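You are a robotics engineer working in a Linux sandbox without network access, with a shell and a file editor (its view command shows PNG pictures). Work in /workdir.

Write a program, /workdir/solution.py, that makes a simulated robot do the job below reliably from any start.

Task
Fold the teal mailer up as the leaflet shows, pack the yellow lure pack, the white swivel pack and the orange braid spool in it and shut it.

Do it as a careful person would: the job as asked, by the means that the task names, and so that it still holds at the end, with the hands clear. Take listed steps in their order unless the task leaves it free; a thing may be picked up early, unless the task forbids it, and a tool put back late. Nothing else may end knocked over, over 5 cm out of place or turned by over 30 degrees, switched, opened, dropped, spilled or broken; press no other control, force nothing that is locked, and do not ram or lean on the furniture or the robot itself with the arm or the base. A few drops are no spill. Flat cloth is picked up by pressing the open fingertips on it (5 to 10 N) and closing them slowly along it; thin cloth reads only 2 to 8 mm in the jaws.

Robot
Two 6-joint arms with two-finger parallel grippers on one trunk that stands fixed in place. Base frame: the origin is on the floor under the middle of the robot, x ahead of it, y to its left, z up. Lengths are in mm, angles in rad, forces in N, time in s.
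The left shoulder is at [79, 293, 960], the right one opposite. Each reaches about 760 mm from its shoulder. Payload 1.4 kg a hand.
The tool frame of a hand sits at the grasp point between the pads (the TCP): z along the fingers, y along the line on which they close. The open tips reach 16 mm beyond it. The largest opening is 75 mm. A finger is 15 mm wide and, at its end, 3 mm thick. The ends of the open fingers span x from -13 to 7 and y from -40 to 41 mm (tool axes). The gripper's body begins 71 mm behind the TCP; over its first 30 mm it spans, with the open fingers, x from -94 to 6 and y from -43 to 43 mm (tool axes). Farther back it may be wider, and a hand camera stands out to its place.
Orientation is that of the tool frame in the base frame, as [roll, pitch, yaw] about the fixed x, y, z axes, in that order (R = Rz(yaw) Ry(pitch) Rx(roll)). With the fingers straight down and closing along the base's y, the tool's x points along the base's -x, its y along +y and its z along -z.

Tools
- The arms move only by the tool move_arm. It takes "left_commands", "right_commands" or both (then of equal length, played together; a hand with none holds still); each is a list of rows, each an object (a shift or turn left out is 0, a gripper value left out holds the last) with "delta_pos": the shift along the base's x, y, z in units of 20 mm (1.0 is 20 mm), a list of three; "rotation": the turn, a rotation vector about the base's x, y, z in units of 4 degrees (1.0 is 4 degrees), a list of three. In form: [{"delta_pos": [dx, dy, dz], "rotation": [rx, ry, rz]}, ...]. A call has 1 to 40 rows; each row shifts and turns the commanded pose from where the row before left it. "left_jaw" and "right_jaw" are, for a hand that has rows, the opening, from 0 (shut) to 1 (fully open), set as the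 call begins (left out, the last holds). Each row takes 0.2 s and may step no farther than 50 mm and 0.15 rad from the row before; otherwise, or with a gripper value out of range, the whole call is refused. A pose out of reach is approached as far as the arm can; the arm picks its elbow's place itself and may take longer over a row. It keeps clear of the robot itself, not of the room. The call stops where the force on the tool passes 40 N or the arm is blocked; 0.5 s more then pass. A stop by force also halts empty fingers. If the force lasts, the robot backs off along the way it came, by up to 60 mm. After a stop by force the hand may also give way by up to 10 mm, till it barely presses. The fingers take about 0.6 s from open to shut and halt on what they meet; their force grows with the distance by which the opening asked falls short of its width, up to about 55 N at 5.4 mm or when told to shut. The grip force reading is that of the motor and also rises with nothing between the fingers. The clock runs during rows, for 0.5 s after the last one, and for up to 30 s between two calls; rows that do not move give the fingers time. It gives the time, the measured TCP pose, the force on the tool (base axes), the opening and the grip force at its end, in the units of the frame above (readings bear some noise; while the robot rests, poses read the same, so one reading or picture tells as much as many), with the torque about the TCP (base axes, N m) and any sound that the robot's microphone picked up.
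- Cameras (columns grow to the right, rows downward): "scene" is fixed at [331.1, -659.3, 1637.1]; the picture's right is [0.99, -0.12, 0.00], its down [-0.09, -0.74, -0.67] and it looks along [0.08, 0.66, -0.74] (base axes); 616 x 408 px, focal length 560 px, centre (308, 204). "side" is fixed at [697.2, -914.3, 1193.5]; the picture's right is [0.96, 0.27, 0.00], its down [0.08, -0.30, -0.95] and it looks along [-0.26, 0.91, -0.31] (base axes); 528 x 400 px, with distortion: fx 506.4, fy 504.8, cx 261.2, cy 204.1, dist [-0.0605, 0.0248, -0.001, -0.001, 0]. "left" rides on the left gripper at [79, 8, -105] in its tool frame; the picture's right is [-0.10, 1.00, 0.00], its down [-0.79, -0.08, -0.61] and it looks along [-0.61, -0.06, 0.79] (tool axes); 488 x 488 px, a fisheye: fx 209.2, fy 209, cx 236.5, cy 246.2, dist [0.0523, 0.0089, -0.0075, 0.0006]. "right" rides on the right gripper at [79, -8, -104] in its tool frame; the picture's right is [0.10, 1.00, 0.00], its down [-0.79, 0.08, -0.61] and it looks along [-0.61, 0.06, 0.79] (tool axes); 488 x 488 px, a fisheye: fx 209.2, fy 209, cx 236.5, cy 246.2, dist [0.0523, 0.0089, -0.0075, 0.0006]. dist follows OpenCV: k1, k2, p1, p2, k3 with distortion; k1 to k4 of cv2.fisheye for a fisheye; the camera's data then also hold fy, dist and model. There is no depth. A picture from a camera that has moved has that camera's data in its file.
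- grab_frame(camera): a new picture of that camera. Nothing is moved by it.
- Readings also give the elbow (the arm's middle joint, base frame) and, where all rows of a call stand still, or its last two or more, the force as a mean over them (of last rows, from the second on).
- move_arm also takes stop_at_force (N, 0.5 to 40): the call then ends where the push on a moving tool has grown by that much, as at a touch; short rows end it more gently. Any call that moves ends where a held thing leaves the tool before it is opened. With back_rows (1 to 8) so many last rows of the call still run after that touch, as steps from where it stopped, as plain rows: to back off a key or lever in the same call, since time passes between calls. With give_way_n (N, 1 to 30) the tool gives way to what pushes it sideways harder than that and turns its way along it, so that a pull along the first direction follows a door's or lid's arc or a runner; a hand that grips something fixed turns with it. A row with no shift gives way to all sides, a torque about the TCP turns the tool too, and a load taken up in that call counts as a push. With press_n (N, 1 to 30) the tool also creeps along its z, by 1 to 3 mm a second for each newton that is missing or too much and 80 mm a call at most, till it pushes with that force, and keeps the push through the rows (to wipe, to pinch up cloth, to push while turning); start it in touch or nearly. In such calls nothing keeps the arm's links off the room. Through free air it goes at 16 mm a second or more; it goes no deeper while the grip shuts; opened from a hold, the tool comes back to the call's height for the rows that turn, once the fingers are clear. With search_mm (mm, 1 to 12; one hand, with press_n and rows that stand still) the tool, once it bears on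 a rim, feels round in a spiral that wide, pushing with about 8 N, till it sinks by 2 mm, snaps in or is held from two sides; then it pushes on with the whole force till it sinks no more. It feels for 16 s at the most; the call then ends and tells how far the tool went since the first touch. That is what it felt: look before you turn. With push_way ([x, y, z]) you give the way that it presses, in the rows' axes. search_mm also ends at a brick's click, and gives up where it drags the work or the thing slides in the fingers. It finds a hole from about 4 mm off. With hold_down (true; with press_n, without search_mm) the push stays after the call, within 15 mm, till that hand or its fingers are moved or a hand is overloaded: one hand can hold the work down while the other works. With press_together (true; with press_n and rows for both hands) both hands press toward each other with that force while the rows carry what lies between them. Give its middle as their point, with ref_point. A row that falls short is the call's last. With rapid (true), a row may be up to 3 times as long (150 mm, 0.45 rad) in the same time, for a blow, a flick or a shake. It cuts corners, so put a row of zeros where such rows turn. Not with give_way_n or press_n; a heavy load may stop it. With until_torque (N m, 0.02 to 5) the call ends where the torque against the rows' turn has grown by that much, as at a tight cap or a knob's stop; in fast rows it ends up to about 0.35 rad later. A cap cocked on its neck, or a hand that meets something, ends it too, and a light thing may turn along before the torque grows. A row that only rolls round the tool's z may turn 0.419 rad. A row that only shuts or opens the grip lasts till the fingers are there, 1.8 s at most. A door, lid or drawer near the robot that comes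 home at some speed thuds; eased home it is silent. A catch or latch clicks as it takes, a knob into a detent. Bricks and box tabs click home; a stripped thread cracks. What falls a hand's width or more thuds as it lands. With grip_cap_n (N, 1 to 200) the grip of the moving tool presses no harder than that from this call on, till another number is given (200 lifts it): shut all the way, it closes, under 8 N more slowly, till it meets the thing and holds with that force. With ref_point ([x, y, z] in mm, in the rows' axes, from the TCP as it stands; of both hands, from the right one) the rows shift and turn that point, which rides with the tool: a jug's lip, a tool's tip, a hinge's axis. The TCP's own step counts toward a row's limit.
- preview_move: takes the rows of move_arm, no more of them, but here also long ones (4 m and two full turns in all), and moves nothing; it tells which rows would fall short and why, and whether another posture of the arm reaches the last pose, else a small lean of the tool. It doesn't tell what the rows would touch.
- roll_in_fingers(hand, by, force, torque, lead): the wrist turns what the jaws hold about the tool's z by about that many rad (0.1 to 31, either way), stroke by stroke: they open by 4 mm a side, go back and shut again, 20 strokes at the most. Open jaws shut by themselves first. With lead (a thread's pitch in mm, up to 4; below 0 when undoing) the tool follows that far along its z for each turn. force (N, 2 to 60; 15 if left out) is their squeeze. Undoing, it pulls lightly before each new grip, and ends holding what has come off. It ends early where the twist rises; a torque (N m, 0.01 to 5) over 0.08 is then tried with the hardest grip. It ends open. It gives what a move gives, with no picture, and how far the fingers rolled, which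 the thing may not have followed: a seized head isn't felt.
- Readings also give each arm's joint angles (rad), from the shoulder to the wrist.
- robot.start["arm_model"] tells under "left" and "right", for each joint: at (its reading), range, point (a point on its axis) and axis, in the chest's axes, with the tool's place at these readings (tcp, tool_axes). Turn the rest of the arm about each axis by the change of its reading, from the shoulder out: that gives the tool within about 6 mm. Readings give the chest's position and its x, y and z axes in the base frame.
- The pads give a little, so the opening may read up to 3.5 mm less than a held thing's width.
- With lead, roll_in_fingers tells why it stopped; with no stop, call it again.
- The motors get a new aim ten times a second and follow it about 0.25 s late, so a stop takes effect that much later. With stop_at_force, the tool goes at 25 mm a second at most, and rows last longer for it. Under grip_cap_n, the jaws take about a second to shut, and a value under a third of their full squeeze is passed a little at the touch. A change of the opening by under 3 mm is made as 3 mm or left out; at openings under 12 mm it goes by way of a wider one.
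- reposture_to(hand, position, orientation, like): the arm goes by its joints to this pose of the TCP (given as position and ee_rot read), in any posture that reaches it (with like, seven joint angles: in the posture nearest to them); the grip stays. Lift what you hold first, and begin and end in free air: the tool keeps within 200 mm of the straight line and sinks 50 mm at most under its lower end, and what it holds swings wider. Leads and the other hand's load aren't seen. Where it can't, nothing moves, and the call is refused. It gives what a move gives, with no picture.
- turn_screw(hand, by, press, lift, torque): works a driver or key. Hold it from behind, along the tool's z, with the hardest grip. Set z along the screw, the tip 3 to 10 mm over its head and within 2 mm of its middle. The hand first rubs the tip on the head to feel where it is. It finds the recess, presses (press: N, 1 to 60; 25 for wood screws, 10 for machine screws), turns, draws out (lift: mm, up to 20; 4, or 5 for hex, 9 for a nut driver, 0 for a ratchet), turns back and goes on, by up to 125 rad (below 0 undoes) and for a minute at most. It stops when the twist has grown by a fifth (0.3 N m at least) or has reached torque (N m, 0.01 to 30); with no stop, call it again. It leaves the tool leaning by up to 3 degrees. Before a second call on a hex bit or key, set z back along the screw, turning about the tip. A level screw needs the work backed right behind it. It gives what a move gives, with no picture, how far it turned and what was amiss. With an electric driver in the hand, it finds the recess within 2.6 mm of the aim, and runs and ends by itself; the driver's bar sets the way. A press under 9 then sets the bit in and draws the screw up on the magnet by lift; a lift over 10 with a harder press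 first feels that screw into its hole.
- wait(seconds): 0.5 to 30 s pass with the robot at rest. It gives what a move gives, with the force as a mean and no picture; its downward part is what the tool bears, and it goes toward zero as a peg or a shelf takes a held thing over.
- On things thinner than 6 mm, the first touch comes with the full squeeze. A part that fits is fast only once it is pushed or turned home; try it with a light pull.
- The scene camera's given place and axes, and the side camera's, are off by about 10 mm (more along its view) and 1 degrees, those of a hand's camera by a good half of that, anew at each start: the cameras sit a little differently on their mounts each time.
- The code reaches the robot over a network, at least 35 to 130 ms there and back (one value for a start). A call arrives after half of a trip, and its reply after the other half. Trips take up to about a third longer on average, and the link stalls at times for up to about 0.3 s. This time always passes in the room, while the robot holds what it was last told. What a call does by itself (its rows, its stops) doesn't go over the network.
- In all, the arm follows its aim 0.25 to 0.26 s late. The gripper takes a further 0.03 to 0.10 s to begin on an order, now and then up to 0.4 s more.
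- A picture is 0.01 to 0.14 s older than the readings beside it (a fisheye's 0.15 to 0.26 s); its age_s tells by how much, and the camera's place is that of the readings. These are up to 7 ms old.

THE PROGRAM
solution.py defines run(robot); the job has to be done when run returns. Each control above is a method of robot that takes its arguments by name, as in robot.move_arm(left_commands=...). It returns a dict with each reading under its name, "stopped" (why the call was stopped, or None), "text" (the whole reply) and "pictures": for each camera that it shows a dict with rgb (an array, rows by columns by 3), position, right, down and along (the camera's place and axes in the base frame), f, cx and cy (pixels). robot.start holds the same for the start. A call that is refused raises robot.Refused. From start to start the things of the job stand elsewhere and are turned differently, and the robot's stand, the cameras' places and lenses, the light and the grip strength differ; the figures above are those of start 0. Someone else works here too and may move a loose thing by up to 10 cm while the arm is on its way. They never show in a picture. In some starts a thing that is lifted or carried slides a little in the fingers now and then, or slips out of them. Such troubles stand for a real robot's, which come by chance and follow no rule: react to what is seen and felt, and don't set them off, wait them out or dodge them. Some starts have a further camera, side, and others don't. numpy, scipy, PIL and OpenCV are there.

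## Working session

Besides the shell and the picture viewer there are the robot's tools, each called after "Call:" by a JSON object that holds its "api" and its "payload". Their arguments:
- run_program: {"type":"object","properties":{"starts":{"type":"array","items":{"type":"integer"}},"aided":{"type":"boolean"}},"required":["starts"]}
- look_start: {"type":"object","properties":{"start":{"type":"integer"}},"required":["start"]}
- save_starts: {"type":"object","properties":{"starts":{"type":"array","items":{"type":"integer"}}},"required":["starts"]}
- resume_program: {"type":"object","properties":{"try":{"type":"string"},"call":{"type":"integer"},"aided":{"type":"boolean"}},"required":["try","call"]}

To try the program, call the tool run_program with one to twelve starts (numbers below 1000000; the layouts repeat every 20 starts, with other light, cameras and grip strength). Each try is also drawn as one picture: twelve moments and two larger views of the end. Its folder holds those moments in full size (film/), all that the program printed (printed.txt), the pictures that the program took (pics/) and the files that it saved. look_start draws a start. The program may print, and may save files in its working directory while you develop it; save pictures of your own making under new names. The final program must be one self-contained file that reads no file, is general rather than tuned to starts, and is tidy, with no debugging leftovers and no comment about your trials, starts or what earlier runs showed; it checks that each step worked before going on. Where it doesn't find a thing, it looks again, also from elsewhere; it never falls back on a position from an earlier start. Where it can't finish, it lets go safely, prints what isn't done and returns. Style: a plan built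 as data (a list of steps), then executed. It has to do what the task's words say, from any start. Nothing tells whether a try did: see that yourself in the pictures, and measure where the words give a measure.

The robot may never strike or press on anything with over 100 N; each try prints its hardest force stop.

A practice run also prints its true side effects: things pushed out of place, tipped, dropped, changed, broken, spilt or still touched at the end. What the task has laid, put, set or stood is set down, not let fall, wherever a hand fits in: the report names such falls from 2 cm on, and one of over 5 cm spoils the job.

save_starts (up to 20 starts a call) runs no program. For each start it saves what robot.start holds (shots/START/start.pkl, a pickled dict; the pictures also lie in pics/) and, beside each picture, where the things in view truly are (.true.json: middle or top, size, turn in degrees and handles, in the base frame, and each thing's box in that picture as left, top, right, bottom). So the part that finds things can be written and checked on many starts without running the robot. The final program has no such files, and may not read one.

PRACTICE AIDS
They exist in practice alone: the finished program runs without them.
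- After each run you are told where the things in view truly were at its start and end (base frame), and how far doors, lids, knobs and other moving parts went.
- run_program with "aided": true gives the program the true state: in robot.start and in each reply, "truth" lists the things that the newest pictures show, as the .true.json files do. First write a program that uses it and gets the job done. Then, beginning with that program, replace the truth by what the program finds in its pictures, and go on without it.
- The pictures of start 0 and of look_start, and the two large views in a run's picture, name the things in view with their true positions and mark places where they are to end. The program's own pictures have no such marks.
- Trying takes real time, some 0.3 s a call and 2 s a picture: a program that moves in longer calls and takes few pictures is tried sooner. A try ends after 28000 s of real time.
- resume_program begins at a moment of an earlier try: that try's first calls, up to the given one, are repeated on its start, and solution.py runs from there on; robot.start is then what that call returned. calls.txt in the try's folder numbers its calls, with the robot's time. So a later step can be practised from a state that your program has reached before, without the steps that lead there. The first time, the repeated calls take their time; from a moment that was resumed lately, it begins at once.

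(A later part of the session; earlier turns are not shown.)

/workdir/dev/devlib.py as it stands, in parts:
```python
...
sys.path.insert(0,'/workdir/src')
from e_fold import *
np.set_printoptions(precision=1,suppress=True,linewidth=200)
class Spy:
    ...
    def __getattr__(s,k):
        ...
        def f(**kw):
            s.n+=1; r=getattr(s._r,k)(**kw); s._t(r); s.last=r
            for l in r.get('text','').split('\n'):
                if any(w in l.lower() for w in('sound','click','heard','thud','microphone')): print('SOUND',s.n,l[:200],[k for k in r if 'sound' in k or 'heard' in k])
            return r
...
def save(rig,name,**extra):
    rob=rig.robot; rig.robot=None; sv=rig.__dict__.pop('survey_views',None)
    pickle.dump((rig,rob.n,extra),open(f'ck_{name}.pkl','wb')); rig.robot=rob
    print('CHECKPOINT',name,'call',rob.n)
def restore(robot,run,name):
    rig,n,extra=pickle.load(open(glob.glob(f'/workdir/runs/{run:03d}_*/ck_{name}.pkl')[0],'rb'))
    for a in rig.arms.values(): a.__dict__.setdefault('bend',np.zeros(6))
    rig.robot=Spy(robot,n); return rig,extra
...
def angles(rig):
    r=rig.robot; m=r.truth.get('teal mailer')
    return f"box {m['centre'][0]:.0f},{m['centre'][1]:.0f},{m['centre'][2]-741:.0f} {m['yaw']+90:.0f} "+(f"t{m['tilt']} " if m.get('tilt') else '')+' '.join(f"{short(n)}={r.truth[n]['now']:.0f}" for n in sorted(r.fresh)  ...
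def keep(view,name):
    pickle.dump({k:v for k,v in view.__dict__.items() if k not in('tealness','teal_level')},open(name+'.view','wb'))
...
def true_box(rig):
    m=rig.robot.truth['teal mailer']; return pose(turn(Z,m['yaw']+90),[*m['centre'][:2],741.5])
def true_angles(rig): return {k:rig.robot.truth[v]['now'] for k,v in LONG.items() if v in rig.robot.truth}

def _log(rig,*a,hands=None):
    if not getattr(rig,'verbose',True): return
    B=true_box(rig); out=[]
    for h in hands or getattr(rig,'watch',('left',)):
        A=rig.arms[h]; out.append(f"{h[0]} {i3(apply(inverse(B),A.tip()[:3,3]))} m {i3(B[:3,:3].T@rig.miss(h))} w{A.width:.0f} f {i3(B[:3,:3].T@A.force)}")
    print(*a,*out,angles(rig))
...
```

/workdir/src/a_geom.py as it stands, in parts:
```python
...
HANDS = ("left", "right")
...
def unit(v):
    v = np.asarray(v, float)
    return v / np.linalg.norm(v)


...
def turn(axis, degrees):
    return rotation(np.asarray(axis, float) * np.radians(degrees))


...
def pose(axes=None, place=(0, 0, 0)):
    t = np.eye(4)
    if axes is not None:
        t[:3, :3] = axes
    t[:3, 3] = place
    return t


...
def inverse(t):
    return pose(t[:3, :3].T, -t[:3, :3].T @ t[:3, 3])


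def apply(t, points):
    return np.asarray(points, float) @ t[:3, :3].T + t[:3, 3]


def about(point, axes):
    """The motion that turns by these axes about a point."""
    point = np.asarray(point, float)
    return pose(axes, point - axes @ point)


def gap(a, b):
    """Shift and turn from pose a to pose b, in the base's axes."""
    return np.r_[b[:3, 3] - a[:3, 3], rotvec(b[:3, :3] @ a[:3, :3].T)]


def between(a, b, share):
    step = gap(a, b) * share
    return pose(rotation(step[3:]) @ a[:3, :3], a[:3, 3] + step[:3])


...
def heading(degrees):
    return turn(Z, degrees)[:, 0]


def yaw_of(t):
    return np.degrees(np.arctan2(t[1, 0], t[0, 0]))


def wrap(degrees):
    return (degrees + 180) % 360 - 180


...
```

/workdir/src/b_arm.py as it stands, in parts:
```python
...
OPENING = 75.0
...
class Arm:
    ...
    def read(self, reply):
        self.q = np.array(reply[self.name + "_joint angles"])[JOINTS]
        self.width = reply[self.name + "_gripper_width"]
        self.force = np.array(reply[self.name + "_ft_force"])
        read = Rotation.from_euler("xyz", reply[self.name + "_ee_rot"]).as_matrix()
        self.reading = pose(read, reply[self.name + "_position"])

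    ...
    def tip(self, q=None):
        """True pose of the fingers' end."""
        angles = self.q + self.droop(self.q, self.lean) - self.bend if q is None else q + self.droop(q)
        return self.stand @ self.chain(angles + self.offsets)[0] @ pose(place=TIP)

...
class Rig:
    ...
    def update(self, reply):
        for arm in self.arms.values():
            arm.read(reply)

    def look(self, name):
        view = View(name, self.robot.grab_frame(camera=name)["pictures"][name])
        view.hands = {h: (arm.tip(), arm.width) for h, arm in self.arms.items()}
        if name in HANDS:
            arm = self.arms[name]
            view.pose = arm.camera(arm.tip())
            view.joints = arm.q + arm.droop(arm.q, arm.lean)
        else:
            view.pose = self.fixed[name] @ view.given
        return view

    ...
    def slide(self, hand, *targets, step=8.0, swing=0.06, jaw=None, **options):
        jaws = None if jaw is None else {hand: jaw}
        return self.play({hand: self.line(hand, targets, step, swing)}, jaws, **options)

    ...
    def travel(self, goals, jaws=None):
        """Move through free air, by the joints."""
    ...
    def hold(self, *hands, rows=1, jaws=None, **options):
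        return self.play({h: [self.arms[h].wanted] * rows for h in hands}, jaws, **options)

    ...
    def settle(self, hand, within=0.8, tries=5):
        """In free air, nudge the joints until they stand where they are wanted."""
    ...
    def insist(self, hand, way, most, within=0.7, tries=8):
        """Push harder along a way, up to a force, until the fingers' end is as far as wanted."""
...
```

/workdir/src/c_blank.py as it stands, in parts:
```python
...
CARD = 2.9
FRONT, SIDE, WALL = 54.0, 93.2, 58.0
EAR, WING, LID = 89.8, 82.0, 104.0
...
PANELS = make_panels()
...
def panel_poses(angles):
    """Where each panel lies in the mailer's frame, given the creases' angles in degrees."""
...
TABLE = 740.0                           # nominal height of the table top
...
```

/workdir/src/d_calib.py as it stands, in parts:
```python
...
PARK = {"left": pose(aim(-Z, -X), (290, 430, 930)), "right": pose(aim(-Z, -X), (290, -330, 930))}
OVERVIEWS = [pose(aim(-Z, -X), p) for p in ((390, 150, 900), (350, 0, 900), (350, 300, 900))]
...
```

View /workdir/tmp/a.png

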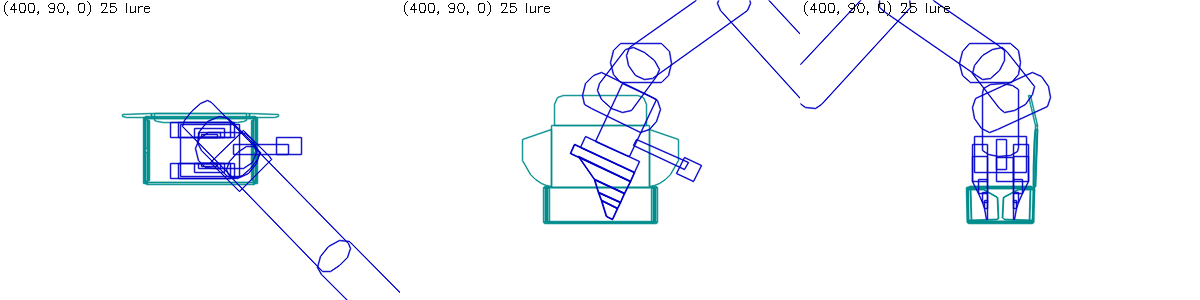

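```bash
cd /workdir; cp src/e_fold.py tmp/e_fold_old.py; cat > src/g_moves.py <<'E'
from d_calib import *
# ---------------------------------------------------------------- moves

SIGN = {"left": 1, "right": -1}
OTHER = {"left": "right", "right": "left"}


def finger(place, azimuth, elevation, camera):
    """Fingers' end at a place, the hand lying toward the azimuth at that elevation."""
    e = np.radians(elevation)
    return pose(aim(-np.cos(e) * heading(azimuth) - np.sin(e) * Z, camera), place)


def above(target, height):
    return pose(place=height * Z) @ target


def behind(target, distance):
    return target @ pose(place=-distance * Z)


def station(x, y, yaw=0.0):
    return pose(turn(Z, yaw), (x, y, TABLE + CARD / 2))


def crease_frame(outward, distance, along=0.0):
    """Frame on a crease of the flat blank: x toward the flap, y along the crease."""
    return pose(turn(Z, outward)) @ pose(place=(distance, along, 0))


def on_flap(angle, radius, off):
    """A point off the outer face of a flap that stands at this angle, in its crease's frame."""
    return turn(-Y, angle) @ [radius, 0, -off]


def arc(*marks, step=12):
    """Marks that begin with an angle, with more filled in between them."""
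    path = [marks[0]]
    for a, b in zip(marks, marks[1:]):
        path += list(np.linspace(a, b, int(abs(b[0] - a[0]) / step) + 2)[1:])
    return path


def press(rig, hand, target, force):
    """Set the fingers down at the target and bear on it."""
    rig.slide(hand, above(target, 5), step=15)
    rig.slide(hand, target)
    rig.push[hand] = -force * Z
    rig.hold(hand, rows=2)


def let_up(rig, hand, height):
    rig.push[hand] = np.zeros(3)
    rig.slide(hand, above(rig.aim(hand), height), step=12)


def scoop(rig, hand, start, end):
    """Slide the shut fingers just over the table, under a flap's raised edge."""
    rig.slide(hand, above(start, 6), step=15)
    rig.slide(hand, start)
    rig.settle(hand)
    rig.slide(hand, end, step=5)


def sweep(rig, hand, crease, path, camera, azimuth=0, force=0.0, most=0.0):
    """Push a flap round its crease along (angle, radius, hand's elevation) marks, with
    just the force that it takes; returns that force."""
    for angle, radius, elevation in path:
        way = crease[:3, :3] @ turn(-Y, angle) @ Z
        rig.push[hand] = way * force
        rig.slide(hand, crease @ finger(on_flap(angle, radius, 3.5), azimuth, elevation, camera), step=6)
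        short = rig.insist(hand, way, most, within=2.0, tries=3)
        force = max(rig.push[hand] @ way + 0.2 * min(short, 0), 0)
    return force
E
cat > src/h_steps.py <<'E'
from g_moves import *
# ---------------------------------------------------------------- steps: the flat blank

TURNING = station(345, 185)
RAISING = station(378, 162, 105)
STATIONS = {"left": station(420, 130), "right": station(420, 205)}      # by the hand that works
PACKING = station(405, 95)


def upright(rig, place):
    """The left hand pointing down at a place, leaning as far as its reach needs."""
    away = np.r_[place[:2] - rig.arms["left"].points[0, :2], 0]
    lean = np.radians(np.clip((np.linalg.norm(away) - 400) * 0.2, 0, 35))
    away = unit(away)
    return pose(aim(away * np.sin(lean) - Z * np.cos(lean), -away), place + 5.5 * np.sin(lean) * Z)


def drag_blank(job, shift):
    rig, start = job.rig, job.box[:3, 3] + CARD / 2 * Z
    rig.travel({"left": upright(rig, start + 40 * Z)}, {"left": 0})
    press(rig, "left", upright(rig, start), 6)
    rig.push["left"] = 3 * unit(shift) - 6 * Z
    rig.slide("left", upright(rig, start + shift), step=5)
    rig.push["left"] = -6 * Z
    rig.hold("left")
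    let_up(rig, "left", 40)


def spin_blank(job, by):
    """Turn the blank by pushing on the end of a lid wing."""
    rig, side = job.rig, np.sign(by)
    pivot = apply(job.box, (-70, 0, 0))

    def at(angle, v, height=0):
        return upright(rig, apply(about(pivot, turn(Z, angle)) @ job.box, (175, -side * v, height - CARD / 2)))

    rig.travel({"left": at(0, 145, 40)}, {"left": 0})
    press(rig, "left", at(0, 145), 3)
    for angle in np.linspace(0, by, int(abs(by) / 15) + 2):
        rig.push["left"] = 1.5 * side * turn(Z, angle) @ job.box[:3, 1] - 3 * Z
        rig.slide("left", at(angle, 134), step=5)
    rig.push["left"] = np.zeros(3)
    rig.slide("left", at(by, 140, 40))


def lay_out_blank(job):
    """Bring the blank to where one hand can get behind the lid and the other before it."""
    for _ in range(12):
        job.survey_blank()
        left = wrap(yaw_of(RAISING) - yaw_of(job.box))
        shift = (TURNING if left > 75 else RAISING)[:3, 3] - job.box[:3, 3]
        if np.linalg.norm(shift) > (12 if abs(left) < 6 else 25):
            drag_blank(job, 1.25 * shift)
        elif abs(left) >= 6:
            spin_blank(job, min(left, 55))
        else:
            return


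def start_flap(job, crease, length, force, grip, camera):
    """Give a flat flap its first bend: one finger stands behind the crease, the other
    squeezes the flap's edge and tips it up."""
    rig, arm = job.rig, job.rig.arms["left"]

    def straddle(tilt, width):
        lean = turn(-Y, tilt)
        foot = np.array([length + 4 - OPENING, 0, CARD / 2])
        return job.box @ crease @ pose(lean @ aim(-Z, camera), foot + lean @ [width / 2, 0, 0])

    rig.travel({"left": above(straddle(-2.3, OPENING), 60)}, {"left": OPENING})
    job.glance("left")
    rig.slide("left", above(straddle(-2.3, OPENING), 8))
    rig.settle("left")
    press(rig, "left", straddle(-2.3, OPENING), force)
    rig.hold("left", rows=14, jaws={"left": 0}, grip_cap_n=grip)
    for tilt in (0, 3, 6, 10, 15, 20, 25):
        rig.slide("left", straddle(tilt, arm.width))
        if arm.width < length - 10:
            break
    else:
        rig.wait(10)
    rig.hold("left", rows=2, jaws={"left": OPENING}, grip_cap_n=200)
    let_up(rig, "left", 60)


def start_front_wall(job):
    start_flap(job, crease_frame(180, FRONT, -25), WALL, 24, 10, -Y)
    job.observe("left", "front edge")


def start_tuck(job):
    start_flap(job, crease_frame(0, FRONT + WALL + LID), 51.5, 22, 9, Y)
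    job.observe("left", "tuck edge")


# ---------------------------------------------------------------- steps: walls and ears

def raise_back_wall(job):
    """Lift the lid from its end until the back wall stands, then fold that far past upright."""
    rig = job.rig
    rig.travel({"left": job.box @ finger((290, 0, 60), 0, 35, Y)}, {"left": 0})
    rig.travel({"right": job.box @ finger((-25, 0, 65), 170, 38, Y)}, {"right": 0})
    job.glance("right")
    press(rig, "right", job.box @ finger((-25, 0, 3.5), 170, 38, Y), 18)
    job.glance("left")
    crease = job.box @ crease_frame(0, FRONT)
    scoop(rig, "left", *(job.box @ finger((u, 0, 2.5), 0, 35, Y) for u in (280, 245)))
    lift = ((3, 170, 35), (5, 148, 35), (20, 144, 33), (42, 140, 28), (50, 105, 28))
    sweep(rig, "left", crease, [*lift, *arc((60, 72, 28), (90, 70, 35), (125, 70, 45))], Y, 0, 1, 6)
    rig.wait(4)
    sweep(rig, "left", crease, ((90, 70, 35), (50, 65, 28), (52, 48, 28)), Y)
    job.glance("right")
    crease = job.box @ crease_frame(0, FRONT)
    force = sweep(rig, "left", crease, arc((75, 48, 30), (140, 48, 55)), Y, 0, 1, 10)
    force = sweep(rig, "left", crease, arc((144, 48, 57), (157, 48, 58), step=4), Y, 0, force, 20)
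    rig.wait(20)
    rig.log('held', force)
    sweep(rig, "left", crease, ((120, 48, 45), (90, 48, 35), (60, 60, 30)), Y)
    let_up(rig, "right", 70)
    rig.slide("right", job.box @ finger((-130, 25, 80), 175, 38, Y), step=20)
    job.glance("right")


def raise_front_wall(job):
    rig = job.rig
    rig.slide("left", job.box @ finger((130, 30, 160), 0, 45, Y), step=25)
    rig.travel({"left": job.box @ finger((110, 55, 250), 0, 80, Y)})
    rig.travel({"left": job.box @ finger((-25, 25, 245), 90, 90, Y)})
    rig.slide("left", job.box @ finger((-25, 25, 40), 90, 90, Y), step=20)
    job.glance("left")
    rig.slide("left", job.box @ finger((20, 25, 10), 90, 90, Y))
    press(rig, "left", job.box @ finger((20, 25, 1.5), 90, 90, Y), 22)
    job.glance("right")
    crease = job.box @ crease_frame(180, FRONT, -25)
    scoop(rig, "right", *(crease @ finger((r, 0, 2.5), -5, 38, -Y) for r in (72, 48)))
    sweep(rig, "right", crease, arc((15, 48, 36), (45, 48, 33), (90, 48, 35), (143, 44, 42)), -Y, -5, 2, 10)
    rig.insist("right", unit(rig.push["right"]), 12)
    rig.wait(15)
    sweep(rig, "right", crease, ((120, 44, 38), (90, 44, 35), (60, 60, 35)), -Y, -5)
    let_up(rig, "right", 60)
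    job.glance("right")
    rig.travel({"right": PARK["right"]})
    let_up(rig, "left", 30)
    rig.slide("left", *(job.box @ finger(p, 90, 90, Y) for p in ((-5, 25, 75), (-45, 25, 100))), step=12)


def take_hold(job, hand, along=55, lean=28):
    """Pinch the front wall from above, the hand leaning to its own side."""
    rig, side, tilt = job.rig, SIGN[hand], np.radians(lean)
    axes = aim(np.cos(tilt) * X - side * np.sin(tilt) * Y, side * Y)
    grip = panel_poses({"front": 89})["front"] @ pose(axes, (-FRONT - 33, side * along, 0))
    rig.travel({hand: above(job.box @ grip, 70)}, {hand: 36})
    job.glance(hand)
    rig.slide(hand, above(job.box @ grip, 32))
    rig.settle(hand, 1.5)
    rig.slide(hand, job.box @ grip)
    rig.hold(hand, rows=3, jaws={hand: 0})
    job.holder = hand


def carry(job, goal):
    """Slide the pinched mailer over the table."""
    rig, hand = job.rig, job.holder
    grip = inverse(job.box) @ rig.aim(hand)
    rig.push[hand] = -1.5 * Z
    rig.slide(hand, *(between(job.box, goal, k) @ grip for k in np.linspace(0, 1, 7)[1:]), step=10)
    job.box = goal


def let_go(job):
    rig, hand = job.rig, job.holder
    if hand is not None:
        rig.push[hand] = np.zeros(3)
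        rig.hold(hand)
        rig.hold(hand, rows=2, jaws={hand: 25})
        let_up(rig, hand, 70)
        rig.travel({hand: PARK[hand]})
        job.holder = None


def turn_to_front(job):
    take_hold(job, "left", 30, 0)
    carry(job, STATIONS["left"])
    let_go(job)
    job.observe("left", "side")


def hold_for(job, hand, goal):
    """Have the other hand hold the mailer down at a station, and look at it."""
    rig, holder = job.rig, OTHER[hand]
    if job.holder == hand:
        rig.travel({holder: PARK[holder]})
        carry(job, goal)
        let_go(job)
    if job.holder is None:
        rig.travel({hand: PARK[hand]})
        take_hold(job, holder)
    if np.linalg.norm(gap(job.box, goal) * [1, 1, 1, 200, 200, 200]) > 14:
        rig.travel({hand: PARK[hand]})
        carry(job, goal)
    rig.push[holder] = -12 * Z
    rig.hold(holder, rows=2)
    job.observe(hand, "side")


def swing_in(job, hand, flap, height, radius, elevation, goal):
    """Push an ear or a wing round its upright crease, well past square."""
    rig, side = job.rig, SIGN[hand]
    parent, (_, hinge), _, _ = PANELS[flap]
    frame = job.box @ panel_poses(job.angles)[parent]
    axes = (job.box @ finger((0, 0, 0), side * 113, elevation, heading(side * 203)))[:3, :3]
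    outside = pose(place=job.box[:3, :3] @ (0, side * 75, 25))
    start = min(job.angles[flap], 20) - 20

    def touch(angle):
        out, _, up = on_flap(angle, radius, 5)
        return pose(axes, apply(frame, (height, hinge + side * out, up)))

    rig.travel({hand: outside @ touch(start)}, {hand: 0})
    rig.slide(hand, touch(start), step=12)
    for angle in (*np.arange(start + 20, goal - 12, 25), goal):
        way = frame[:3, :3] @ turn(side * X, angle) @ Z
        rig.push[hand] = 1.5 * way
        rig.slide(hand, touch(angle - 15), touch(angle), step=6)
        if 'wing' in flap: rig.log(round(angle), hands=[hand])
    rig.insist(hand, way, 4)
    rig.wait(10)
    rig.log('held', hands=[hand])
    rig.push[hand] = np.zeros(3)
    rig.slide(hand, touch(110), touch(80), touch(55), outside @ touch(20))
    job.observe(hand, "side")


def fold_ear(job, hand, wall):
    hold_for(job, hand, STATIONS[hand])
    swing_in(job, hand, f"{hand} {wall} ear", (FRONT + 20) * (1 if wall == "back" else -1), 38, 33, 130)


# ---------------------------------------------------------------- steps: the double side walls

def nudge_back_wall(job, hand):
    """Push the back wall upright from behind, so that its ear fits under the rim."""
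    rig, side = job.rig, SIGN[hand]

    def touch(angle, along):
        place = apply(crease_frame(0, FRONT), on_flap(angle, 36, 7) + (0, side * along, 0))
        return job.box @ finger(place, side * 90, 26, -X)

    rig.travel({hand: above(touch(58, 150), 20)}, {hand: 0})
    rig.slide(hand, touch(58, 100), touch(58, 80), step=12)
    rig.slide(hand, touch(91, 80), step=4)
    rig.insist(hand, -job.box[:3, 0], 6)
    rig.log('nudge', hands=[hand])
    rig.push[hand] = np.zeros(3)
    rig.slide(hand, touch(68, 80), above(touch(68, 150), 20))


def roll_side(job, hand):
    """Raise a side, roll it over the ears and squeeze it home between the fingers."""
    rig, side, holder = job.rig, SIGN[hand], OTHER[hand]
    hold_for(job, hand, STATIONS[hand])
    if job.angles["back"] < 86 and not job.locked:
        nudge_back_wall(job, hand)

    def at(x, z, lean, slant, width, swing=0):
        """The hand with its inner fingertip x outside the side's crease and z over it."""
        axes = turn(Z, side * swing) @ turn(Y, lean)
        return crease @ pose(axes @ turn(-side * X, slant) @ aim(-Z, side * Y), [x, 0, z] + axes[:, 0] * width / 2)

    def move(angle, radius, centre, force, *hand_pose):
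        x, _, z = on_flap(angle, radius, 0) + centre
        rig.push[hand] = crease[:3, :3] @ turn(-Y, angle) @ Z * force
        rig.slide(hand, at(x, z, *hand_pose), step=6, jaw=hand_pose[2])

    crease = job.box @ crease_frame(side * 90, SIDE)
    rig.travel({hand: at(150, 50, 52, 0, 0, 15)}, {hand: 0})
    grip = rig.aim(holder)
    rig.push[holder] = np.zeros(3)
    rig.slide(holder, above(about(grip[:3, 3], turn(side * job.box[:3, 0], 3.5)) @ grip, 9))
    scoop(rig, hand, at(135, 4, 52, 0, 0, 15), at(106, 4, 52, 0, 0, 15))
    rig.slide(holder, grip)
    rig.push[holder] = -12 * Z
    rig.hold(holder, rows=2)
    rig.log('under', hands=[hand])
    for angle, slant, width, swing in ((15, 0, 0, 15), (35, 5, 0, 10), (55, 12, 0, 5), (70, 18, 30, 0),
                                       (85, 22, 58, 0), (100, 27, 58, 0)):
        move(angle, 101, (0, 0, 0), 1.2, 53, slant, width, swing)
    job.glance(hand)
    crease = job.box @ crease_frame(side * 90, SIDE)
    for angle, lean in ((127, 50), (147, 42), (162, 35), (177, 26)):
        move(angle, 44, (-3, 0, WALL), 1.8, lean, 35, 58)
    rig.log('over', hands=[hand])
    rig.push[hand] = -2.5 * Z
    rig.slide(hand, *(at(-48, z, lean, 35, 54) for z, lean in ((48, 17), (36, 9), (22, 3), (9, 0))), step=5, jaw=54)
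    rig.insist(hand, -Z, 8, within=1.5)
    rig.log('down', hands=[hand])
    for width in (42, 30, 20, 0):
        rig.hold(hand, rows=2, jaws={hand: width})
        rig.slide(hand, at(2 - max(width, 10), 9, 0, 35, max(width, 10)), step=4)
    rig.log('shut', hands=[hand])
    rig.push[hand] = np.zeros(3)
    rig.hold(hand, rows=2, jaws={hand: 30})
    let_up(rig, hand, 72)
    rig.hold(hand, rows=3, jaws={hand: 0})
    rim = job.box @ pose(turn(-Y, 35) @ aim(-Z, -X), (0, side * EAR, WALL + 5))
    rig.slide(hand, above(rim, 14))
    rig.settle(hand)
    press(rig, hand, rim, 8)
    rig.push[hand] = -18 * Z
    rig.hold(hand, rows=3)
    rig.log('rim', hands=[hand])
    let_up(rig, hand, 25)
    rig.slide(hand, pose(place=job.box[:3, :3] @ (-20, side * 70, 30)) @ rig.aim(hand), step=20)
    job.locked = True
    job.observe(hand, "side")
E
python - <<'E'
s=open('/workdir/src/b_arm.py').read()
s=s.replace('''    def look(self, name):''','''    def wait(self, seconds):
        self.update(self.robot.wait(seconds=seconds))

    def aim(self, hand):
        """The pose that the fingers' end is meant to have."""
        return self.arms[hand].tip(self.arms[hand].wanted)

    def look(self, name):''')
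open('/workdir/src/b_arm.py','w').write(s)
s=open('/workdir/dev/devlib.py').read()
s=s.replace("from e_fold import *","from h_steps import *")
s=s.replace("print('SOUND',s.n,l[:200],[k for k in r if 'sound' in k or 'heard' in k])","print('SOUND',s.n,r.get('heard'))")
s+='''
def lookout(c,t):
    ax=aim(np.subtract(t,c),-Z); return pose(ax,c-ax@[79,0,-120])
class TrueJob:
    def __init__(s,rig): s.rig=rig; s.box=None; s.angles={n:0. for n in PANELS if n!='floor'}; s.holder=None; s.locked=False
    def glance(s,hand,tag='glance'):
        rig=s.rig; v=rig.look(hand); prior=(s.box,dict(s.angles)); s.box=true_box(rig); s.angles.update(true_angles(rig))
        v.truth=dict(box=s.box,angles=dict(s.angles),fresh=list(rig.robot.fresh),all=dict(rig.robot.truth),prior=prior,tag=tag,holder=s.holder,where=[f.name for f in traceback.extract_stack()[-4:-1]],
                     arms={h:(a.q.copy(),a.width) for h,a in rig.arms.items()})
        keep(v,f'v{rig.robot.n:04d}'); rig.log(tag,hands=[]); return v
    def survey_blank(s):
        s.rig.travel({'left':OVERVIEWS[0]},{'left':OPENING}); s.glance('left','blank')
    def observe(s,hand,how):
        f=np.array([1,SIGN[hand],1])
        if how=='side': s.rig.travel({hand:s.box@lookout((-120,205,205)*f,(0,55,45)*f)})
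        s.glance(hand,how)
def savejob(job,name):
    d={k:v for k,v in job.__dict__.items() if k!='rig'}; save(job.rig,name,**d,truth_=job.rig.robot.truth)
def loadjob(robot,run,name,cls=None):
    rig,ex=restore(robot,run,name); rig.robot.truth={**ex.pop('truth_',{}),**rig.robot.truth}; job=(cls or TrueJob)(rig); job.__dict__.update(ex); return job
'''
s=s.replace("for h in hands or getattr(rig,'watch',('left',)):","for h in ('left',) if hands is None else hands:")
open('/workdir/dev/devlib.py','w').write(s)
E
rm src/e_fold.py
cat > solution.py <<'E'
import sys; sys.path.insert(0,'/workdir/dev')
from devlib import *
def run(robot):
    rig,ex=restore(robot,7,'cal'); job=TrueJob(rig)
    lay_out_blank(job); start_front_wall(job); start_tuck(job); savejob(job,'started')
    raise_back_wall(job); raise_front_wall(job); savejob(job,'walls'); turn_to_front(job)
    for h in HANDS:
        for w in ('front','back'): fold_ear(job,h,w)
    savejob(job,'ears')
    roll_side(job,'right'); savejob(job,'right'); roll_side(job,'left'); savejob(job,'left')
E
```

```text
(no output)
```

Call:
{"api": "resume_program", "payload": {"try": "007_start8", "call": 71, "aided": true}}

```text
start 8: the program crashed; ended at 391 s after 159 calls; force stops 0; side effects: none; picture: runs/043_start8/film.png
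truly, at the start (base frame, mm): teal mailer middle [347.0, 160.0, 741.0], turned -90.0 degrees; yellow lure pack middle [494.0, -191.0, 762.0], turned -89.0 degrees; teal mailer inside top [351.0, 160.0, 743.0], turned -90.0 degrees; white swivel pack middle [354.0, -203.0, 761.0], turned -89.0 degrees; orange braid spool middle [426.0, -172.0, 761.0], turned -89.0 degrees; teal mailer right inner wall middle [348.0, -27.0, 741.0], turned to 0.0 degrees (shut 90.0, open 0.0); teal mailer front wall middle [264.0, 160.0, 741.0], turned to 0.0 degrees (shut 90.0, open 0.0); teal mailer right wall top middle [348.0, 5.0, 741.0], turned to 0.0 degrees (shut 90.0, open 0.0); order board middle [426.0, -192.0, 746.0], turned -89.0 degrees; teal mailer right front ear middle [266.0, 46.0, 741.0], turned to -0.0 degrees (shut 90.0, open 0.0); teal mailer right outer wall middle [348.0, 37.0, 741.0], turned to -0.0 degrees (shut 90.0, open 0.0); teal mailer back wall middle [430.0, 160.0, 741.0], turned to -0.0 degrees (shut 90.0, open 0.0); teal mailer left front ear middle [265.0, 273.0, 741.0], turned to -0.0 degrees (shut 90.0, open 0.0); teal mailer left outer wall middle [347.0, 282.0, 741.0], turned to -0.0 degrees (shut 90.0, open 0.0); teal mailer right back ear middle [429.0, 47.0, 741.0], turned to 0.0 degrees (shut 90.0, open 0.0); teal mailer left wall top middle [346.0, 315.0, 741.0], turned to 0.0 degrees (shut 90.0, open 0.0)
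truly, at the end (base frame, mm): teal mailer middle [377.0, 161.0, 742.0], turned 12.0 degrees; yellow lure pack middle [494.0, -191.0, 762.0], turned -89.0 degrees; teal mailer inside top [376.0, 165.0, 743.0], turned 12.0 degrees; white swivel pack middle [354.0, -203.0, 761.0], turned -89.0 degrees; orange braid spool middle [426.0, -172.0, 761.0], turned -89.0 degrees; teal mailer front wall middle [393.0, 81.0, 748.0], turned to 13.4 degrees (shut 90.0, open 0.0); teal mailer left front ear middle [282.0, 59.0, 748.0], turned to 0.0 degrees (shut 90.0, open 0.0); teal mailer right front ear middle [504.0, 104.0, 748.0], turned to 0.0 degrees (shut 90.0, open 0.0); teal mailer left outer wall middle [257.0, 136.0, 742.0], turned to 0.8 degrees (shut 90.0, open 0.0); teal mailer left wall top middle [225.0, 130.0, 742.0], turned to -0.0 degrees (shut 90.0, open 0.0); teal mailer right outer wall middle [497.0, 185.0, 742.0], turned to 0.1 degrees (shut 90.0, open 0.0); order board middle [426.0, -192.0, 746.0], turned -89.0 degrees; teal mailer left inner wall middle [194.0, 124.0, 743.0], turned to -0.1 degrees (shut 90.0, open 0.0); teal mailer back wall middle [360.0, 242.0, 742.0], turned to 0.3 degrees (shut 90.0, open 0.0); teal mailer right wall top middle [528.0, 192.0, 742.0], turned to -0.1 degrees (shut 90.0, open 0.0); teal mailer left back ear middle [249.0, 218.0, 742.0], turned to 0.5 degrees (shut 90.0, open 0.0)
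truly, parts that move: teal mailer right inner wall turns from 90 (shut) to 0 (open) degrees: 0 at the start, 0 to 0 on the way, -0 at the end; teal mailer front wall turns from 90 (shut) to 0 (open) degrees: 0 at the start, 0 to 31.2 on the way, 13.4 at the end; teal mailer right wall top turns from 90 (shut) to 0 (open) degrees: 0 at the start, -0.2 to 0 on the way, -0.1 at the end; teal mailer right front ear turns from 90 (shut) to 0 (open) degrees: -0 at the start, -0 to -0 on the way, 0 at the end; teal mailer right outer wall turns from 90 (shut) to 0 (open) degrees: -0 at the start, -0 to 0.1 on the way, 0.1 at the end; teal mailer back wall turns from 90 (shut) to 0 (open) degrees: -0 at the start, -0.1 to 0.4 on the way, 0.3 at the end; teal mailer left front ear turns from 90 (shut) to 0 (open) degrees: -0 at the start, -0 to -0 on the way, 0 at the end; teal mailer left outer wall turns from 90 (shut) to 0 (open) degrees: -0 at the start, -0.1 to 0.9 on the way, 0.8 at the end
blank box 347,160,0 0 
blank box 346,183,0 -1 
blank box 297,262,1 47 
blank box 363,175,1 50 
blank box 277,185,1 99 
blank box 366,162,0 103 
blank box 374,162,0 103 
glance box 374,162,0 103 
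front edge box 372,166,1 103 F=13
glance box 372,166,1 103 
tuck edge box 373,167,1 103 tuck=3
CHECKPOINT started call 174
glance box 373,167,1 103 
glance box 373,167,0 103 
glance box 377,160,0 102 
held 0.0 l 9,0,23 m -2,0,1 w0 f 0,1,0 box 377,161,0 102 
glance box 377,161,1 102 
Traceback (most recent call last):
  File "solution.py", line 6, in run
    raise_back_wall(job); raise_front_wall(job); savejob(job,'walls'); turn_to_front(job)
                          ~~~~~~~~~~~~~~~~^^^^^
  File "/workdir/src/h_steps.py", line 128, in raise_front_wall
    rig.travel({"left": job.box @ finger((-25, 25, 245), 90, 90, Y)})
    ~~~~~~~~~~^^^^^^^^^^^^^^^^^^^^^^^^^^^^^^^^^^^^^^^^^^^^^^^^^^^^^^^
  File "/workdir/src/b_arm.py", line 230, in travel
    raise Trouble(f"the {h} hand cannot reach {goal[:3, 3].round()}")
a_geom.Trouble: the left hand cannot reach [358. 131. 986.]
```

```bash
cd /workdir && ls && ls src dev && wc -l src/*.py dev/*.py && cat solution.py
```

```text
dev
pics
runs
shots
solution.py
src
start0
tmp
dev:
__pycache__
base.py
cam.py
clear.py
devlib.py
kin.py
mont.py
shape.py

src:
__pycache__
a_geom.py
b_arm.py
c_blank.py
d_calib.py
g_moves.py
h_steps.py
  156 src/a_geom.py
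  270 src/b_arm.py
  164 src/c_blank.py
  122 src/d_calib.py
   74 src/g_moves.py
  315 src/h_steps.py
   31 dev/base.py
   27 dev/cam.py
   36 dev/clear.py
   88 dev/devlib.py
   33 dev/kin.py
   19 dev/mont.py
   78 dev/shape.py
 1413 total
import sys; sys.path.insert(0,'/workdir/dev')
from devlib import *
def run(robot):
    rig,ex=restore(robot,7,'cal'); job=TrueJob(rig)
    lay_out_blank(job); start_front_wall(job); start_tuck(job); savejob(job,'started')
    raise_back_wall(job); raise_front_wall(job); savejob(job,'walls'); turn_to_front(job)
    for h in HANDS:
        for w in ('front','back'): fold_ear(job,h,w)
    savejob(job,'ears')
    roll_side(job,'right'); savejob(job,'right'); roll_side(job,'left'); savejob(job,'left')
```

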